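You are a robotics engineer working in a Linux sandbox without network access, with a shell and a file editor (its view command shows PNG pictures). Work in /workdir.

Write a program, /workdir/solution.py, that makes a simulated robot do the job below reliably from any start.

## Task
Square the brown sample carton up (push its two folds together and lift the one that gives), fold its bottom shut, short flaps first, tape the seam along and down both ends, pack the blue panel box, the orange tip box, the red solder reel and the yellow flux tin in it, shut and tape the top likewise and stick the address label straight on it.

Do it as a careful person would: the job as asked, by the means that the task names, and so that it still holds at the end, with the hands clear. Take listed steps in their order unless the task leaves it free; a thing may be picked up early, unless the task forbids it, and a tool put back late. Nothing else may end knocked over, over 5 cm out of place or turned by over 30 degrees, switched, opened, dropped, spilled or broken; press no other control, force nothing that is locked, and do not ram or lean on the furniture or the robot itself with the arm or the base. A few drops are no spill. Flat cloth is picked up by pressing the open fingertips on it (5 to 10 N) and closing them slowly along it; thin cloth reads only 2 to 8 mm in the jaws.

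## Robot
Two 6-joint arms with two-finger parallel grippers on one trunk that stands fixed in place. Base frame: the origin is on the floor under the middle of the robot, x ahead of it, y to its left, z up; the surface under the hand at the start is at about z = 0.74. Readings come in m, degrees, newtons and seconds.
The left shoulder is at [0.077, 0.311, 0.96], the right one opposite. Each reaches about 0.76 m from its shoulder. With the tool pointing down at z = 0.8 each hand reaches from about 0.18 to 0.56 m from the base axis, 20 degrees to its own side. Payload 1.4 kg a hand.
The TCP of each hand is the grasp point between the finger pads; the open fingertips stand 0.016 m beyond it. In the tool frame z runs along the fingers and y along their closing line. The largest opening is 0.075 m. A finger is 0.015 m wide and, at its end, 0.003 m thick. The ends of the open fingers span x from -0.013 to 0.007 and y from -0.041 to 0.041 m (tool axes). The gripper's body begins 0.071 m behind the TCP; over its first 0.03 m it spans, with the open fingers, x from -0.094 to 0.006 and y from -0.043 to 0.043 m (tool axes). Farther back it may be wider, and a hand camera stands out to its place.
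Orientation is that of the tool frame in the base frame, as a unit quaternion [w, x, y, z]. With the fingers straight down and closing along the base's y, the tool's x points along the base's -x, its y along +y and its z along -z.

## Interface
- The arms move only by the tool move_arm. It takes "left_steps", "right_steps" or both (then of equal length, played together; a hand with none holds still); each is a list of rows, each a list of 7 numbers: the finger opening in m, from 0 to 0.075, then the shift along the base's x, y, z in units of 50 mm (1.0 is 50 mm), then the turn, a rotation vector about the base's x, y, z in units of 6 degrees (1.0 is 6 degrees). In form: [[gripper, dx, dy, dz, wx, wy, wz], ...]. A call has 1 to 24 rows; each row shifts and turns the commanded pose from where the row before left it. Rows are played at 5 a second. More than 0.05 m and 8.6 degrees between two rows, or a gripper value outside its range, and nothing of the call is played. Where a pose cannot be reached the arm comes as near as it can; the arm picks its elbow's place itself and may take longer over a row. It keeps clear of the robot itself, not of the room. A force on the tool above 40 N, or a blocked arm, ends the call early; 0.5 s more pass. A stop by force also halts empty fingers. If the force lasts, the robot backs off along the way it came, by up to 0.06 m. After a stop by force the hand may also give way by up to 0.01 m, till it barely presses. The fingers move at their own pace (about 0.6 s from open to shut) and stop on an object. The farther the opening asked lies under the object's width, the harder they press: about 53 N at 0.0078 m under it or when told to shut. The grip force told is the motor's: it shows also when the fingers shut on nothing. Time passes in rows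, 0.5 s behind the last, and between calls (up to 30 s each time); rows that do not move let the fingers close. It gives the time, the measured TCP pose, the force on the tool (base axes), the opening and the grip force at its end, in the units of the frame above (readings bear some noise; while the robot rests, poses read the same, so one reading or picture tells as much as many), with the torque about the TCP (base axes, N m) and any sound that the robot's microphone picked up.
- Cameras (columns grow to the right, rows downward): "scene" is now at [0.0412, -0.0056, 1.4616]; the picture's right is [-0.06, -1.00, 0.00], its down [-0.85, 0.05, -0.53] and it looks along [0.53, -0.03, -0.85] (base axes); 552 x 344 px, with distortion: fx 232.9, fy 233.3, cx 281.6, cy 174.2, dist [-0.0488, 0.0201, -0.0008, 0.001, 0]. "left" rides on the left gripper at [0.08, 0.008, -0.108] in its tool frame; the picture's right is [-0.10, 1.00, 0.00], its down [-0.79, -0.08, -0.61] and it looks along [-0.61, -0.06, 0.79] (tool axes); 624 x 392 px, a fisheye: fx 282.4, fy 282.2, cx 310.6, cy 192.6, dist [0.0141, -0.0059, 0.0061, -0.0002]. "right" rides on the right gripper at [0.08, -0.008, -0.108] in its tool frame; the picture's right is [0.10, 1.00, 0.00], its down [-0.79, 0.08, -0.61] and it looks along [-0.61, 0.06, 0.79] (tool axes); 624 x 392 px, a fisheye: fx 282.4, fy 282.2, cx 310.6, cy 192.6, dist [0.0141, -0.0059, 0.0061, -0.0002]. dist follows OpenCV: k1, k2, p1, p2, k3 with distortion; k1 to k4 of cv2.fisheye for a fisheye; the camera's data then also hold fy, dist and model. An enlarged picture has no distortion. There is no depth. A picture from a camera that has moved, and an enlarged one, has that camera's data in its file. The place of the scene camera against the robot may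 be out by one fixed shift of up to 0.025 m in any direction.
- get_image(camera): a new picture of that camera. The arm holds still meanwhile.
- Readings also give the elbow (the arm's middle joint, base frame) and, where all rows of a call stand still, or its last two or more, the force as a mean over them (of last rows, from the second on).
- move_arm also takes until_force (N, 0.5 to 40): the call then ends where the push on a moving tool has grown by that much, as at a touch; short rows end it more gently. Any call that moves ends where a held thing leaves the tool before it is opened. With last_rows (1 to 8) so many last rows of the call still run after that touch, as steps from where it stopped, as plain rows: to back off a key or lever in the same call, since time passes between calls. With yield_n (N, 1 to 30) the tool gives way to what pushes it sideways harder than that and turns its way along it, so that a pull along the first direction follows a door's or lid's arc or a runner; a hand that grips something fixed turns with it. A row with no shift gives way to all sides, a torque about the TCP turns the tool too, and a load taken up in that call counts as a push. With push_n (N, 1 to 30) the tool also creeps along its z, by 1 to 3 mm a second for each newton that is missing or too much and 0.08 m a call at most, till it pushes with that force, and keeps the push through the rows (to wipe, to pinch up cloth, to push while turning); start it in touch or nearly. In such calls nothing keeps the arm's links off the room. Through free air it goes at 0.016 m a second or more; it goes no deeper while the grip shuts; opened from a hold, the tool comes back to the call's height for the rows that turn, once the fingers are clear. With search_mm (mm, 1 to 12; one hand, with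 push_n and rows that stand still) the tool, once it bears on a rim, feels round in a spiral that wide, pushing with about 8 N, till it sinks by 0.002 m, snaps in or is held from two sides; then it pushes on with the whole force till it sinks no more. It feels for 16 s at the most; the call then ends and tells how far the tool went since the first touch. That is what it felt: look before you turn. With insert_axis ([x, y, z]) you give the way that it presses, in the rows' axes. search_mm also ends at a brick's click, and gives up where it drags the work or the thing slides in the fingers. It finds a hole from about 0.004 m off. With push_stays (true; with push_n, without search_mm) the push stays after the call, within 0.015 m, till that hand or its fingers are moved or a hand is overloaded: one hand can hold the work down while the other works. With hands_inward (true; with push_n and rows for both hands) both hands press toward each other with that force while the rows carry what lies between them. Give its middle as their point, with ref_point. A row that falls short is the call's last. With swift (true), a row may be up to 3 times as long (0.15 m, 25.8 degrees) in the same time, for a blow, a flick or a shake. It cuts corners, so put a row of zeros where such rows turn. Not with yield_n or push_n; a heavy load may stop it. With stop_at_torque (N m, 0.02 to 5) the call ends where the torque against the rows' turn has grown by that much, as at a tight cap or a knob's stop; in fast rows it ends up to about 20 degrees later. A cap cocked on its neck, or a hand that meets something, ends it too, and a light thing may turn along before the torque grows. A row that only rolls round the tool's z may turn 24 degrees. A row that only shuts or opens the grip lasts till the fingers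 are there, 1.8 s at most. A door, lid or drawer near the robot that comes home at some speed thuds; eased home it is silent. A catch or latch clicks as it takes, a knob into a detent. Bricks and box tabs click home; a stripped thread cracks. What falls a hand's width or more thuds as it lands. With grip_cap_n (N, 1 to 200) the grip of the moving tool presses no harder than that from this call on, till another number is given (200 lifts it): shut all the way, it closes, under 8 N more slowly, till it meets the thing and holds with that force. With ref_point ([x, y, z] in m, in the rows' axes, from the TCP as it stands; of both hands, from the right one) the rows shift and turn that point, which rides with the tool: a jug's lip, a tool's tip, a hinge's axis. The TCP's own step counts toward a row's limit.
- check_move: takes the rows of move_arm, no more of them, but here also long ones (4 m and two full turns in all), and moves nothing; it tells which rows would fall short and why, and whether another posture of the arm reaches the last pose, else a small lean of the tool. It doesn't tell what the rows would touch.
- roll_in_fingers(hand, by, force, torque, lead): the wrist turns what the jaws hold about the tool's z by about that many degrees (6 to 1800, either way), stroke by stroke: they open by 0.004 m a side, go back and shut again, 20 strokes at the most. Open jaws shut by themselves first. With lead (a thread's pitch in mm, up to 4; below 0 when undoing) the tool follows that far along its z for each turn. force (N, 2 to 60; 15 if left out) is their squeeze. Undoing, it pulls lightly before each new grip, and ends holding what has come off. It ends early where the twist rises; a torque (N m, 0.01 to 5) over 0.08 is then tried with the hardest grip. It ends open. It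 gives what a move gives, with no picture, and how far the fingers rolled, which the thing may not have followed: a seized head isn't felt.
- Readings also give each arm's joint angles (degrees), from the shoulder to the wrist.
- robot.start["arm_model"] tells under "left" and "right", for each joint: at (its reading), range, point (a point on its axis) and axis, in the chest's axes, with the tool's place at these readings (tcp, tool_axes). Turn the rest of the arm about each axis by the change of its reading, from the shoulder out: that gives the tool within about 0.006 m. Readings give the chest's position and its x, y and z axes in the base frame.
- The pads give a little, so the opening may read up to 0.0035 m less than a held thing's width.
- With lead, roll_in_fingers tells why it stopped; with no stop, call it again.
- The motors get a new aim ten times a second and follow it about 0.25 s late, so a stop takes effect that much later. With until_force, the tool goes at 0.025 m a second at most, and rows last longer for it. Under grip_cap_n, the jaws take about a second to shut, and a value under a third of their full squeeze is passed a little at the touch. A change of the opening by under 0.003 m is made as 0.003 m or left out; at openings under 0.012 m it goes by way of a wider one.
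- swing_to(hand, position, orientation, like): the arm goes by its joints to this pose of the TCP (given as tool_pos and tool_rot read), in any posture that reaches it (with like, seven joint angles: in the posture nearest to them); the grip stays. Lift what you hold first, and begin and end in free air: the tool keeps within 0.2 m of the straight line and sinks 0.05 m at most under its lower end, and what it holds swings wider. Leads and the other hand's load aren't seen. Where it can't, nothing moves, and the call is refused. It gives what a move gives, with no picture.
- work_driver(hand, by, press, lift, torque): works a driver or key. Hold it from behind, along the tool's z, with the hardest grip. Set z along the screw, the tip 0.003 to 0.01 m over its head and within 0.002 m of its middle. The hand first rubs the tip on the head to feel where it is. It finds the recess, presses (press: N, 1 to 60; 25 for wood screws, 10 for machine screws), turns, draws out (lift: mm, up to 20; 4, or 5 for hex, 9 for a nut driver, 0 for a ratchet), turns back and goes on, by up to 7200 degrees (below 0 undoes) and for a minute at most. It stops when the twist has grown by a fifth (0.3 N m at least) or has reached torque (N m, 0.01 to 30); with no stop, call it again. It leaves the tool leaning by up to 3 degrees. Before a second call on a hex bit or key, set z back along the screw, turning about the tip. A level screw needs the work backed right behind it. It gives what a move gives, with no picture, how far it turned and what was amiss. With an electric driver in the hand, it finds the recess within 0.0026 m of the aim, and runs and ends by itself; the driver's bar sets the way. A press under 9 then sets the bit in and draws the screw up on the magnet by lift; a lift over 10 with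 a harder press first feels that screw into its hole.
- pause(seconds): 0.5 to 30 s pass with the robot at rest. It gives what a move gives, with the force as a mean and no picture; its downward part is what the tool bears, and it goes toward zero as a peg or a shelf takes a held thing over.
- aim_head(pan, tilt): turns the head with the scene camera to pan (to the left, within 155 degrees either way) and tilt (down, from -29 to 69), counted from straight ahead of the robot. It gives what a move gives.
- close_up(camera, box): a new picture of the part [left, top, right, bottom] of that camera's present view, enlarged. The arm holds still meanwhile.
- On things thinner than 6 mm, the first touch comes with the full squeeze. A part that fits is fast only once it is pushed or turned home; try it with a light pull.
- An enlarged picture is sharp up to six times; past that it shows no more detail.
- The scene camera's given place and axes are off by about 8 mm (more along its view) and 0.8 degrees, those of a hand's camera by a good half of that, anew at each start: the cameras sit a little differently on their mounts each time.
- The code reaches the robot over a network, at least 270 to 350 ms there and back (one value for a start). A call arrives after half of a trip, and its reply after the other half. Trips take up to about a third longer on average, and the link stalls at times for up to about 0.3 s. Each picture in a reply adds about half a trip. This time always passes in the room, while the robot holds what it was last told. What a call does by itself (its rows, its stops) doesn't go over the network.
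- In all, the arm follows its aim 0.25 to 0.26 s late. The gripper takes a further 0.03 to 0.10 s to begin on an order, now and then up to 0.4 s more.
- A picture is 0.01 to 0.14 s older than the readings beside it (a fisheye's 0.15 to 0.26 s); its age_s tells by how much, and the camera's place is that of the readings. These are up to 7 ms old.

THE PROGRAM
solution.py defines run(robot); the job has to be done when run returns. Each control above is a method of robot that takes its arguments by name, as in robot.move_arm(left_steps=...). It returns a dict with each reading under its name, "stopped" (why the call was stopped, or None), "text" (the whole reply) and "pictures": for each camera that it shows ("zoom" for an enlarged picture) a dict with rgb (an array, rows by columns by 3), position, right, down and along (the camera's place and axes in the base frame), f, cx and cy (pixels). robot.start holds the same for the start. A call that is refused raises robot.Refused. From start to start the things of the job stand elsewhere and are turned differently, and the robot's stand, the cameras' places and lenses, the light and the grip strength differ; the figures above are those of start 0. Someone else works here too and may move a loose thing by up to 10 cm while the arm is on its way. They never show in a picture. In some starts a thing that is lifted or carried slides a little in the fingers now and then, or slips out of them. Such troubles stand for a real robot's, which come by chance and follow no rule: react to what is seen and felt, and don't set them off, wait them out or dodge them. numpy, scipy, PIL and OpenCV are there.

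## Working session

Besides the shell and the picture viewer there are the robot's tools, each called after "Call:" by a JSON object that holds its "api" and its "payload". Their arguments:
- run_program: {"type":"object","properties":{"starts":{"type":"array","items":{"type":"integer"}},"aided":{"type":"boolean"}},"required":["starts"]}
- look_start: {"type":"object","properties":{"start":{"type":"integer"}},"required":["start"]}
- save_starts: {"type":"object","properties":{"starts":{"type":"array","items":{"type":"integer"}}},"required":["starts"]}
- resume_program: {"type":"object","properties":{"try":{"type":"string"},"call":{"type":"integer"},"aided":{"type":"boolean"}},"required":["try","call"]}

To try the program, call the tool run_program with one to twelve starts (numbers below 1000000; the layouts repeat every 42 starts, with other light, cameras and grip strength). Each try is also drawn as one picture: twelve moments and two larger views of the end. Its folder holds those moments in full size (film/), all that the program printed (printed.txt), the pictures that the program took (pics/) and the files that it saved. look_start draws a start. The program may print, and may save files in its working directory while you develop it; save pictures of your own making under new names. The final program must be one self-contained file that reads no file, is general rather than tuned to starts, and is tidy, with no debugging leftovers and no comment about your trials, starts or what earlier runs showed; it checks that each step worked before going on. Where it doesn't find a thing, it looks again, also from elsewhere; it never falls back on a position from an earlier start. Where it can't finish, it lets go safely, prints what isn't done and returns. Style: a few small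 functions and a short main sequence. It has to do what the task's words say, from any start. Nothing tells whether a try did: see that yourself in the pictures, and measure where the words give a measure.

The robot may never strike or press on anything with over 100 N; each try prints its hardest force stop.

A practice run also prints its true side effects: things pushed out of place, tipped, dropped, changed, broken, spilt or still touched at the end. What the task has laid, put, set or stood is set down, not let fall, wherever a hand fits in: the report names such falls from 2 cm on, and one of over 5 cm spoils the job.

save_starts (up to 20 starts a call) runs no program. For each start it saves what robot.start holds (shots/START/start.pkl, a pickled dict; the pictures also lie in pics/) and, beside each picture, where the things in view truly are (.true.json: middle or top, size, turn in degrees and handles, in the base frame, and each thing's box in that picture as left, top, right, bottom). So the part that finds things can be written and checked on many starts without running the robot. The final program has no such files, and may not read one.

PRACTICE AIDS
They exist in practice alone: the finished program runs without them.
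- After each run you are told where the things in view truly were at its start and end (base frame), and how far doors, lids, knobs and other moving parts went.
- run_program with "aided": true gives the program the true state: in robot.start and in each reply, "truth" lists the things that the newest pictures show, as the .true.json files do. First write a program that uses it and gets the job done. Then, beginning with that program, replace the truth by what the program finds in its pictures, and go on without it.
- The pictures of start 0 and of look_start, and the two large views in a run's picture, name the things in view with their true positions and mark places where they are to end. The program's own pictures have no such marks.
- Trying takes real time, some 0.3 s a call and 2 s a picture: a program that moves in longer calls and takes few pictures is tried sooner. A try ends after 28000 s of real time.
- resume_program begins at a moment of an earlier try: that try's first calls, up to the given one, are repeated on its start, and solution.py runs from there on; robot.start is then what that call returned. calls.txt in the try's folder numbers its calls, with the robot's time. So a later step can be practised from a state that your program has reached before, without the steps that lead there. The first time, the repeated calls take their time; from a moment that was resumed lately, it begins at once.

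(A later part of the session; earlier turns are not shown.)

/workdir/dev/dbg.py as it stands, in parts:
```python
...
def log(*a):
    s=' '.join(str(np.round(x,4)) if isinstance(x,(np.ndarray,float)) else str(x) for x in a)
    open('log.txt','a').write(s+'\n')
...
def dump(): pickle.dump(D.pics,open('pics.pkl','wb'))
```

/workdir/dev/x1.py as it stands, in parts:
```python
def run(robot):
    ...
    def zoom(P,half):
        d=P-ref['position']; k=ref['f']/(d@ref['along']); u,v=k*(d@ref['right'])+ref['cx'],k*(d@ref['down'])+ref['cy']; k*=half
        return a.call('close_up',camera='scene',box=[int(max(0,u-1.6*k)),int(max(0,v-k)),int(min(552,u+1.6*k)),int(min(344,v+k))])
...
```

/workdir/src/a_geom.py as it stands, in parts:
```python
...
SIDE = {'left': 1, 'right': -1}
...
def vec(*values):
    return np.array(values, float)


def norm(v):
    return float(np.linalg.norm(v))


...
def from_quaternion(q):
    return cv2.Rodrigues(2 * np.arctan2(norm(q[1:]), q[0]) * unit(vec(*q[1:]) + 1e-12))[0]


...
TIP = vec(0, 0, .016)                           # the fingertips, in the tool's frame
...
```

View /workdir/view/a.png

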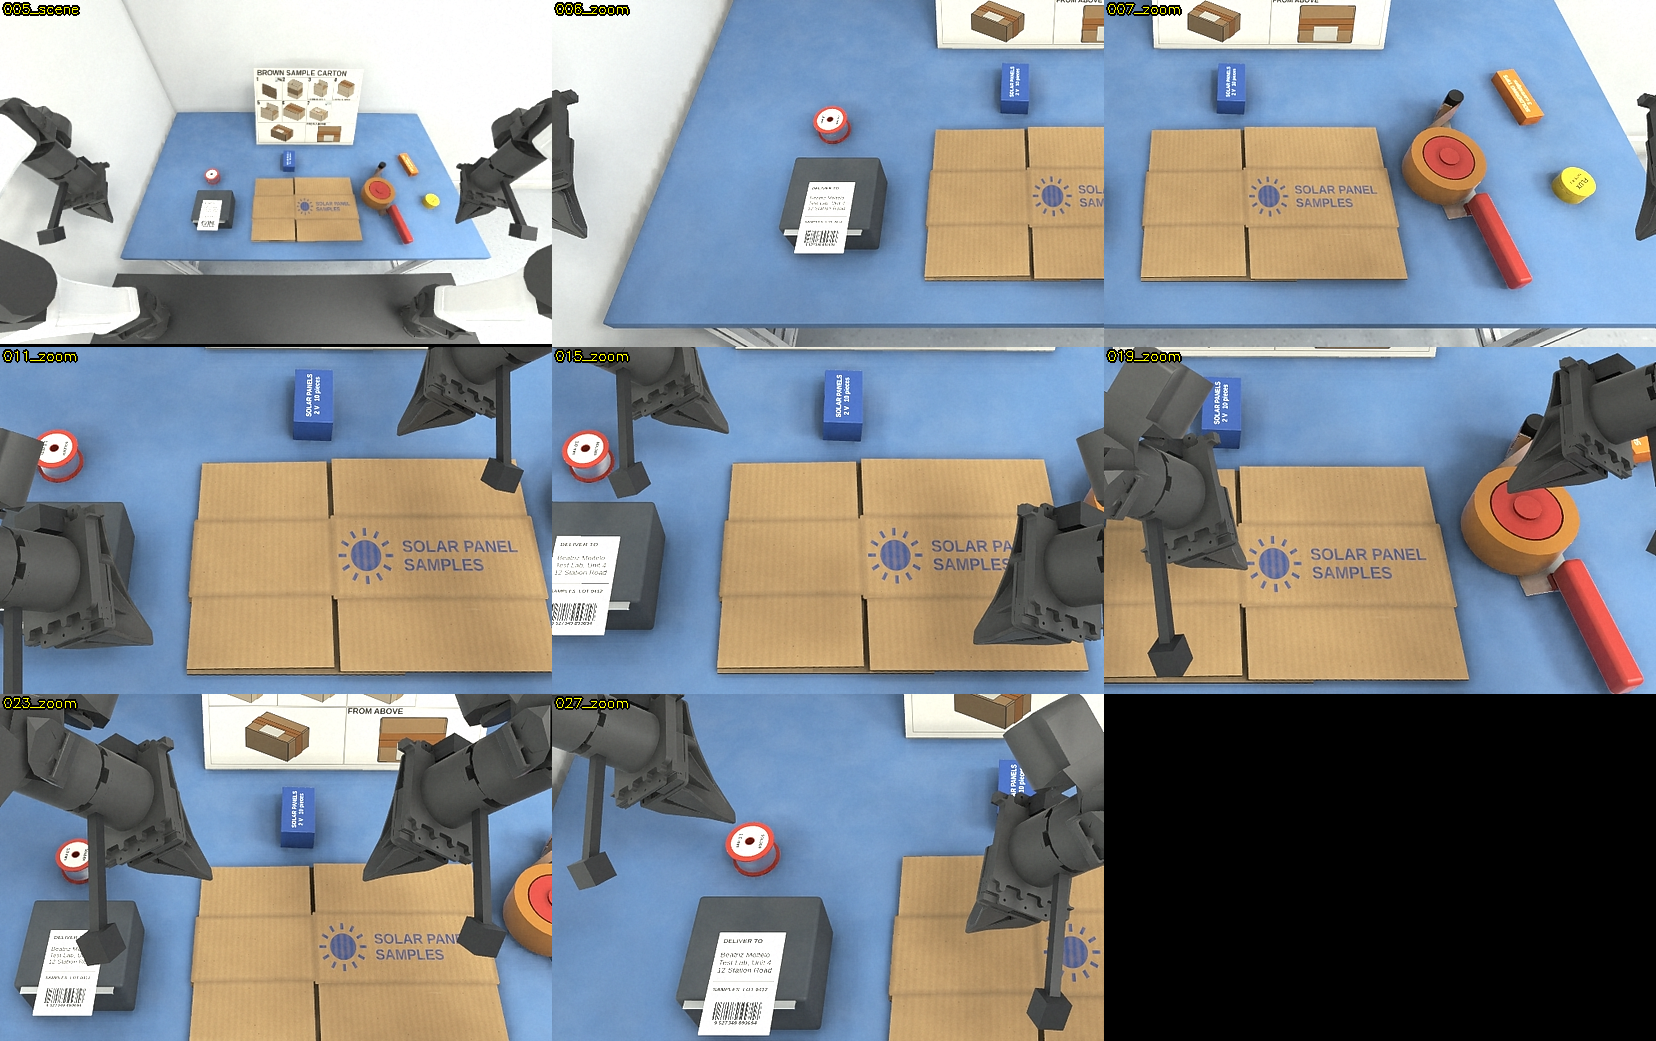

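```bash
cd /workdir; cat > src/c_see.py <<'E'


# ---------------------------------------------------------------- seeing

# log(red / green) and log(blue / green), counted from the table's
HUES = {'table': (0, 0), 'blue': (-.12, .25), 'grey': (.23, -.25), 'card': (.45, -.59), 'tape': (.62, -.83),
        'orange': (.78, -.96), 'red': (1.1, -.36), 'yellow': (.36, -1.3)}
COLOURS = [*HUES, 'dark', 'white']
FINGERS = np.array([(x, s * y, z) for s in (1, -1) for x, y, z in
                    ((.007, .003, .016), (-.008, .003, .016), (.007, .023, -.05), (-.07, .023, -.05))])


def logs(picture):
    return np.log(cv2.GaussianBlur(picture['rgb'].astype(np.float32), (0, 0), .8) + 8)


def table_colour(picture):
    """The commonest bluish colour."""
    light = logs(picture)
    blueness = light[..., 2] - light[..., 0]
    return np.median(light[blueness > .75 * np.percentile(blueness, 93)], 0)


class View:
    """A picture sorted into colours, with its camera corrected by `fix` (a shift and a turn)."""

    def __init__(self, picture, table, fix=np.zeros(6)):
        self.picture = picture
        self.correct(fix)
        self.matrix = np.array([[picture['f'], 0, picture['cx']], [0, picture.get('fy', picture['f']), picture['cy']],
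                                [0, 0, 1]])
        self.dist = vec(*picture.get('dist', np.zeros(5)))
        self.fisheye = picture.get('model') == 'fisheye'
        light = logs(picture) - table
        hue = light[..., (0, 2)] - light[..., 1:2]
        self.colour = np.argmin([((hue - centre) ** 2).sum(-1) for centre in HUES.values()], 0)
        grey = self.colour == COLOURS.index('grey')
        self.colour[grey & (light[..., 1] < -.05)] = COLOURS.index('dark')
        self.colour[grey & (light[..., 1] > .3)] = COLOURS.index('white')

    def correct(self, fix):
        self.origin = self.picture['position'] + fix[:3]
        self.axes = cv2.Rodrigues(fix[3:])[0] @ np.column_stack([self.picture[k] for k in ('right', 'down', 'along')])

    def project(self, points):
        local = (points - self.origin) @ self.axes
        flat = local[..., :2] / np.maximum(local[..., 2:], .01)
        radius, k = np.linalg.norm(flat, axis=-1, keepdims=True) + 1e-9, self.dist
        if self.fisheye:
            flat = flat / radius * np.arctan(radius) * np.polyval([*k[::-1], 1], np.arctan(radius) ** 2)
        else:
            flat = flat * (1 + k[0] * radius ** 2 + k[1] * radius ** 4)
        return flat * np.diag(self.matrix)[:2] + self.matrix[:2, 2]

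    def on_level(self, pixels, z):
        """Where the pixels' rays meet the height z."""
        undistort = cv2.fisheye.undistortPoints if self.fisheye else cv2.undistortPoints
        flat = undistort(np.reshape(pixels, (-1, 1, 2)).astype(float), self.matrix, self.dist)[:, 0]
        rays = np.c_[flat, np.ones(len(flat))] @ self.axes.T
        return self.origin + rays * (z - self.origin[2]) / rays[:, 2:]

    def has(self, colours):
        return np.isin(self.colour, [COLOURS.index(name) for name in colours.split()])

    def draw(self, solids):
        """The mask of convex solids, each given by its corners."""
        mask = np.zeros(self.colour.shape, np.uint8)
        for corners in solids:
            pixels = np.clip(self.project(corners) * 16, -1e6, 1e6).astype(np.int32)
            cv2.fillConvexPoly(mask, cv2.convexHull(pixels), 1, shift=4)
        return mask

    def share(self, solids, colours):
        """How much of the solids' outline has these colours."""
        mask = self.draw(solids) > 0
        return self.has(colours)[mask].mean() if mask.any() else 0.

    def blobs(self, colours, z, outside=()):
        """The patches of these colours as points at height z, the largest first."""
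        mask = cv2.morphologyEx((self.has(colours) > self.draw(outside)).astype(np.uint8), cv2.MORPH_OPEN, np.ones((2, 2)))
        count, labels, stats, _ = cv2.connectedComponentsWithStats(mask)
        order = 1 + np.argsort(-stats[1:, cv2.CC_STAT_AREA])
        return [self.on_level(np.argwhere(labels == i)[:, ::-1], z) for i in order[:8] if stats[i, cv2.CC_STAT_AREA] > 8]

    def fit(self, model, guesses, steps, outside=()):
        """The values for which model(values), a list of (colours, solids), covers its colours best.

        Returns them with the share of the outline that has the right colours, and with the score.
        """
        ignored = self.draw(outside) > 0
        worth = {colours: np.where(self.has(colours) & ~ignored, 1, np.where(self.has('table'), -1, -.3)).astype(np.float32)
                 for colours, _ in model(guesses[0])}

        def score(values):
            total, covered = 0., np.zeros(self.colour.shape, np.uint8)
            for colours, solids in model(values):
                mask = cv2.subtract(self.draw(solids), covered)
                total += cv2.mean(worth[colours], mask)[0] * cv2.countNonZero(mask)
                covered |= mask
            return total

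        def climb(values, sizes):
            best = score(values)
            moves = np.diag(steps)[np.nonzero(steps)]
            for size in sizes:
                before = None
                while before != best:
                    before = best
                    for move in np.vstack([moves, -moves]) * size:
                        while (tried := score(values + move)) > best:
                            best, values = tried, values + move
            return best, values

        _, values = max((climb(guess, (4, 2)) for guess in guesses), key=lambda found: found[0])
        best, values = climb(values, (1, .5, .25))
        return values, min(self.share(solids, colours) for colours, solids in model(values)), best

    def fingertip(self, tcp, axes, reach):
        """The pixel of the shut fingers' tip, within `reach` of where it should be, and how well the wedge fits."""
        tip = tcp + axes @ TIP
        pixel = self.project(tip)
        scale = self.matrix[0, 0] / ((tip - self.origin) @ self.axes[:, 2])
        half, room = int(.022 * scale), int(reach * scale)
        edge = 2 * (half + room)
        column, row = np.clip(np.round(pixel), 0, np.array(self.colour.shape[::-1])).astype(int) + edge
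        wedge = np.pad(self.draw([tcp + FINGERS @ axes.T]), edge)[row - half:row + half + 1, column - half:column + half + 1]
        ring = cv2.dilate(wedge, np.ones((half // 2 * 2 + 1,) * 2)) - wedge
        template = (wedge / max(wedge.sum(), 1) - ring / max(ring.sum(), 1)).astype(np.float32)
        dark = np.pad(self.has('dark').astype(np.float32), edge, constant_values=.5)
        half += room
        match = cv2.matchTemplate(dark[row - half:row + half + 1, column - half:column + half + 1], template, cv2.TM_CCORR)
        _, quality, _, place = cv2.minMaxLoc(match)
        return pixel + place - room, quality


def camera_fix(sightings):
    """The scene camera's shift and turn that put the fingertips, each a (view, tcp, axes), where they are seen."""
    fix = np.zeros(6)
    for reach in (.055, .015):
        found = [(view, tcp + axes @ TIP, *view.fingertip(tcp, axes, reach)) for view, tcp, axes in sightings]
        found = [entry for entry in found if entry[3] > .6]

        def misses(fix):
            for view, *_ in sightings:
                view.correct(fix)
            return np.array([(view.project(tip) - pixel) / view.matrix[0, 0] * norm(tip - view.origin)
                             for view, tip, pixel, _ in found]).ravel()

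        prior = vec(.02, .02, .02, .012, .012, .012)
        fix = least_squares(lambda fix: np.r_[misses(fix) / .003, fix / prior], fix, loss='soft_l1', x_scale=prior).x
        agreeing = (np.linalg.norm(misses(fix).reshape(-1, 2), axis=1) < .01).sum()
    return fix, agreeing
E
cat > dev/t2.py <<'E'
import pickle,glob,time
for f in 'a_geom','b_arms','c_see': exec(open(f'/workdir/src/{f}.py').read())
np.set_printoptions(precision=4,suppress=True,linewidth=200)
tiles=[]
for d in sorted(glob.glob('runs/044_*')):
    P=pickle.load(open(d+'/pics.pkl','rb')); T=table_colour(P[0]['pic']); S=[]
    for p in P:
        if p['tag']=='cal':
            v=View(p['pic'],T)
            for h in SIDE: S.append((v,vec(*p['reading'][h+'_tool_pos']),from_quaternion(p['reading'][h+'_tool_rot'])))
    q0=[round(v.fingertip(p,R,.055)[1],2) for v,p,R in S]
    fix,n=camera_fix(S); print(d,np.exp(T).round(),fix,n,q0); row=[]; o=[]
    for v,p,R in S:
        px,q=v.fingertip(p,R,.015); tip=p+R@TIP; e=(v.on_level(px,tip[2])[0]-tip)[:2]; o.append(str(np.round(e*1000).astype(int)))
        im=np.pad(cv2.resize(v.picture['rgb'][...,::-1],None,fx=2,fy=2),((100,100),(100,100),(0,0))); c=(px*2+100).astype(int)
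        cv2.polylines(im,[cv2.convexHull(((v.project(p+FINGERS@R.T)-v.project(tip)+px)*2+100.5).astype(np.int32))],True,(0,255,0))
        row.append(im[c[1]-90:c[1]+90,c[0]-90:c[0]+90])
    print('   ',*o); tiles.append(np.hstack(row))
    pickle.dump(fix,open(d+'/fix.pkl','wb'))
cv2.imwrite('view/a.png',np.vstack(tiles))
E
python3 dev/t2.py
```

```text
runs/044_start14 [109. 138. 174.] [ 0.0171  0.0115 -0.0313 -0.0016 -0.0002  0.0048] 9 [0.93, 0.85, 0.89, 0.87, 0.94, 0.89, 0.87, 0.91, 0.85, 0.88]
    [2 2] [-1 -3] [0 5] [ 2 -3] [ 1 10] [-1  1] [-2  3] [-1 -4] [ 0 -2] [ 0 -7]
runs/044_start15 [114. 135. 162.] [-0.0181  0.0011 -0.0305  0.0001  0.0005  0.008 ] 10 [0.9, 0.89, 0.91, 0.89, 0.86, 0.86, 0.87, 0.83, 0.89, 0.84]
    [3 2] [ 0 -2] [-1  3] [ 3 -2] [-1  7] [-2  1] [-2  2] [ 0 -3] [-1 -2] [ 2 -3]
runs/044_start2 [ 96. 123. 159.] [ 0.0424 -0.0026 -0.0383  0.0067 -0.0057 -0.0096] 8 [0.92, 0.91, 0.88, 0.9, 0.92, 0.81, 0.9, 0.92, 0.52, 0.93]
    [4 2] [-1 -6] [-8  2] [ 4 -2] [ 0 14] [ 2 -1] [-3  5] [ 1 -4] [18  7] [-1 -7]
runs/044_start7 [126. 163. 207.] [ 0.0096  0.0107 -0.0163 -0.0087  0.0013 -0.0014] 7 [0.92, 0.88, 0.89, 0.92, 0.87, 0.84, 0.88, 0.87, 0.84, 0.92]
    [1 3] [-2 -9] [0 3] [ 2 -9] [0 8] [0 5] [-2  3] [ -1 -12] [1 1] [  1 -15]
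```

View /workdir/view/a.png

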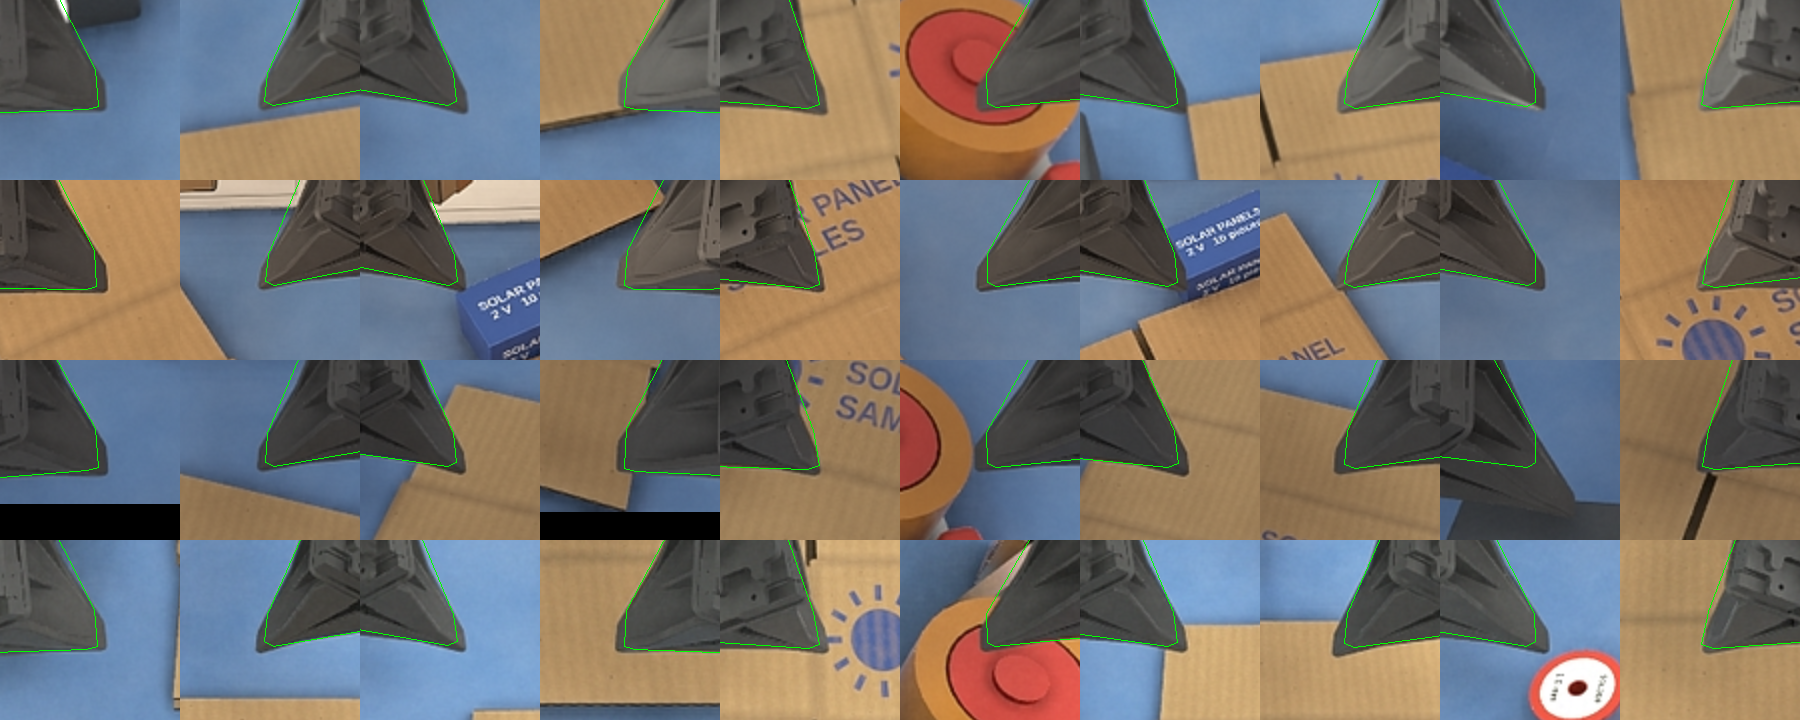

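```bash
cd /workdir && ls && wc -l src/* dev/* && cat src/a_geom.py
```

```text
__pycache__
dev
pics
runs
shots
solution.py
src
start0
view
  224 src/a_geom.py
  170 src/b_arms.py
  152 src/c_see.py
    1 dev/_state.py
   42 dev/base.py
    9 dev/c1.py
   15 dev/col.py
   33 dev/dbg.py
   20 dev/e1.py
   11 dev/e10.py
   15 dev/e11.py
   22 dev/e12.py
   14 dev/e13.py
   15 dev/e14.py
    8 dev/e15.py
   12 dev/e16.py
   18 dev/e17.py
   10 dev/e18.py
   16 dev/e19.py
    9 dev/e2.py
   35 dev/e20.py
   17 dev/e21.py
    7 dev/e22.py
   10 dev/e23.py
   25 dev/e3.py
   18 dev/e4.py
   26 dev/e5.py
   16 dev/e6.py
   21 dev/e7.py
   16 dev/e8.py
   20 dev/e9.py
   26 dev/fake.py
    2 dev/last
   30 dev/lay.py
    2 dev/mk
    8 dev/names.py
   16 dev/ortho.py
   21 dev/ov.py
  300 dev/rig.py
   33 dev/s1.py
   27 dev/s2.py
   31 dev/s3.py
    2 dev/scene0.py
    4 dev/state
   14 dev/t1.py
   20 dev/t2.py
   20 dev/tile.py
    3 dev/v
   19 dev/x1.py
 1605 total
"""Squares up, tapes, packs and labels the sample carton with two arms.

Lengths are in metres and angles in degrees, in the robot's base frame.
"""
from typing import NamedTuple

import cv2
import numpy as np
from scipy.optimize import least_squares


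# ---------------------------------------------------------------- geometry

X, Y, Z = np.eye(3)
NONE = np.zeros(3)
SIDE = {'left': 1, 'right': -1}
OTHER = {'left': 'right', 'right': 'left'}
TABLE = .74


class Trouble(Exception):
    """A step could not be done."""


def vec(*values):
    return np.array(values, float)


def norm(v):
    return float(np.linalg.norm(v))


def unit(v):
    return v / norm(v)


def sin(angle):
    return np.sin(np.radians(angle))


def cos(angle):
    return np.cos(np.radians(angle))


def wrap(angle, period=360):
    return (angle + period / 2) % period - period / 2


def heading(angle):
    return vec(cos(angle), sin(angle), 0)


def azimuth(v):
    return np.degrees(np.arctan2(v[1], v[0]))


def rot(axis, angle):
    return cv2.Rodrigues(unit(axis) * np.radians(angle))[0]


def rotvec(matrix):
    return cv2.Rodrigues(np.ascontiguousarray(matrix))[0].ravel()


def from_quaternion(q):
    return cv2.Rodrigues(2 * np.arctan2(norm(q[1:]), q[0]) * unit(vec(*q[1:]) + 1e-12))[0]


def to_quaternion(matrix):
    turn = rotvec(matrix) + 1e-12
    return [float(np.cos(norm(turn) / 2)), *map(float, unit(turn) * np.sin(norm(turn) / 2))]


def frame(z, x):
    """Axes with this z, and an x as near to the given one as can be."""
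    z = unit(z)
    x = unit(x - z * (x @ z))
    return np.column_stack([x, np.cross(z, x), z])


def leaning(x, tilt=0, toward=None, lean=0):
    """A tool that points down, its camera on side x; the tip is tilted away from x, and leant toward a side."""
    axes = rot(np.cross(Z, x), tilt) @ frame(-Z, x)
    return axes if toward is None else rot(np.cross(toward, Z), lean) @ axes


class Box(NamedTuple):
    middle: np.ndarray
    half: np.ndarray
    axes: np.ndarray = np.eye(3)

    def corners(self):
        signs = np.array([[i, j, k] for i in (-1, 1) for j in (-1, 1) for k in (-1, 1)])
        return self.middle + (signs * self.half) @ self.axes.T

    def gap(self, balls):
        """Distance from the box of each ball (x, y, z, radius); below 0 where they overlap."""
        out = np.abs((balls[..., :3] - self.middle) @ self.axes) - self.half
        return np.linalg.norm(np.maximum(out, 0), axis=-1) + np.minimum(out.max(-1), 0) - balls[..., 3]


def beads(a, b, radius, count):
    return np.c_[np.linspace(a, b, count), np.broadcast_to(radius, count)]


def placed(balls, origin, axes):
    centres = np.einsum('...ij,nj->...ni', axes, balls[:, :3]) + origin[..., None, :]
    return np.concatenate([centres, np.broadcast_to(balls[:, 3:], (*centres.shape[:-1], 1))], -1)


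# ---------------------------------------------------------------- the arms' build

LOW = vec(-148, -88, 16, -88, 2, -118)
HIGH = vec(173, 118, 175, 88, 178, 118)
STIFFNESS = vec(80, 80, 80, 10, 10, 10)         # N m per radian
FRICTION = vec(1, 1, 1, .15, .15, .15)          # N m
TIP = vec(0, 0, .016)                           # the fingertips, in the tool's frame
TRUNK = [Box(vec(0, 0, .88), vec(.15, .4, .025)), Box(vec(0, 0, 1.25), vec(.05, .05, .35))]


class Aim(NamedTuple):
    """Where a point that rides with the tool is to be, and the force that it is to press with."""
    point: np.ndarray
    axes: np.ndarray
    grip: float = 0.
    at: np.ndarray = TIP
    push: np.ndarray = NONE

    @property
    def tcp(self):
        return self.point - self.axes @ self.at

    def moved(self, shift):
        return self._replace(point=self.point + shift)

    def pressing(self, push):
        return self._replace(push=push)

    def opened(self, grip):
        return self._replace(grip=grip)


def spin(axis, angles):
    """Rotations about the axis with this index, for an array of angles."""
    i, j = (axis + 1) % 3, (axis + 2) % 3
    out = np.zeros((*np.shape(angles), 3, 3))
    out[..., axis, axis] = 1
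    out[..., i, i] = out[..., j, j] = cos(angles)
    out[..., j, i] = sin(angles)
    out[..., i, j] = -out[..., j, i]
    return out


def forward(hand, q):
    """TCP, tool axes, and the points that outline the links, at joint angles q."""
    s = SIDE[hand]
    axes = spin(2, -s * q[..., 0])
    shoulder = vec(.06, .3 * s, .96) + .02 * axes[..., 0]
    axes = axes @ spin(1, q[..., 1])
    elbow = shoulder + .264 * axes[..., 2]
    fore = axes @ spin(1, q[..., 2] - 90)
    pitch = elbow + fore @ vec(.245, 0, .06)
    axes = fore @ spin(1, q[..., 3])
    wrist = pitch + .074 * axes[..., 0]
    outline = shoulder, elbow, elbow + .05 * fore[..., 2], pitch, wrist, wrist + .04 * axes[..., 2]
    axes = axes @ spin(2, s * (q[..., 4] - 90)) @ spin(0, -s * q[..., 5])
    return wrist + axes @ vec(.1663, 0, -.044), axes @ np.array([Z, Y, -X]), outline


def inverse(hand, tcp, axes):
    """Joint angles for a pose, whether in their range or not; the arm is stretched where it is too far."""
    s = SIDE[hand]
    wrist = tcp - axes @ vec(.044, 0, .1663) - vec(.06, .3 * s, .96)
    yaw = azimuth(wrist)
    wrist, axes = wrist @ spin(2, yaw), spin(2, -yaw) @ axes
    side = np.degrees(np.arcsin(np.clip(axes[1, 2], -1, 1)))
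    pitch = wrap(np.degrees(np.arctan2(-axes[2, 2], axes[0, 2])) - 90) + 90
    rest = (spin(1, pitch) @ spin(2, side)).T @ axes
    roll = np.degrees(np.arctan2(rest[2, 1], rest[1, 1]))
    reach = wrist - vec(.02 + .074 * cos(pitch), 0, -.074 * sin(pitch))
    bend = np.arccos(np.clip((.264 ** 2 + reach @ reach - .245 ** 2 - .06 ** 2) / (.528 * norm(reach)), -1, 1))
    upper = np.degrees(np.arctan2(reach[0], reach[2]) - bend)
    fore = reach - .264 * vec(sin(upper), 0, cos(upper))
    lower = np.degrees(np.arctan2(-fore[2], fore[0]) + np.arctan2(.06, .245))
    return vec(-s * yaw, upper, wrap(lower - upper) + 90, wrap(pitch - lower), 90 + s * side, -s * roll)


def joints(hand, aim):
    return inverse(hand, aim.tcp, aim.axes)


def play_in_joints(hand, aim):
    """How many degrees the nearest joint is from the end of its range."""
    q = joints(hand, aim)
    return min((q - LOW).min(), (HIGH - q).min())


def jacobian(hand, q, at):
    tcp, axes, _ = forward(hand, q + np.vstack([np.zeros(6), .01 * np.eye(6)]))
    points = tcp + axes @ at
    turns = (axes[1:] @ axes[0].T)[:, (2, 0, 1), (1, 2, 0)]
    return np.c_[points[1:] - points[0], turns].T / np.radians(.01)


def hand_balls(width):
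    """The gripper and its camera as balls, in the tool's frame."""
    parts = [beads((-.044, 0, -.11), (-.044, 0, -.166), .04, 3), beads((0, 0, -.135), (.07, 0, -.128), .01, 4),
             vec(.091, 0, -.122, .02)]
    thick = np.linspace(.003, .013, 7)
    for s in (1, -1):
        y = s * width / 2
        parts += [beads((.004, y + s * .002, .013), (-.005, y + s * .013, -.06), thick, 7),
                  beads((-.005, y + s * .002, .013), (-.08, y + s * .013, -.06), thick, 7),
                  beads((-.012, s * .025, -.088), (-.076, s * .025, -.088), .02, 4)]
    return np.vstack(parts)


def arm_balls(hand, q, tool_balls):
    """An arm with the balls that ride on its tool, at joint angles q."""
    tcp, axes, (shoulder, elbow, crook, pitch, wrist, motor) = forward(hand, q)
    centres = np.concatenate([np.linspace(shoulder, elbow, 6, axis=-2)[..., 2:, :],
                              np.linspace(crook, pitch, 7, axis=-2), np.stack([wrist, motor], -2)], -2)
    links = np.concatenate([centres, np.full((*centres.shape[:-1], 1), .046)], -1)
    return np.concatenate([links, placed(tool_balls, tcp, axes)], -2)
```

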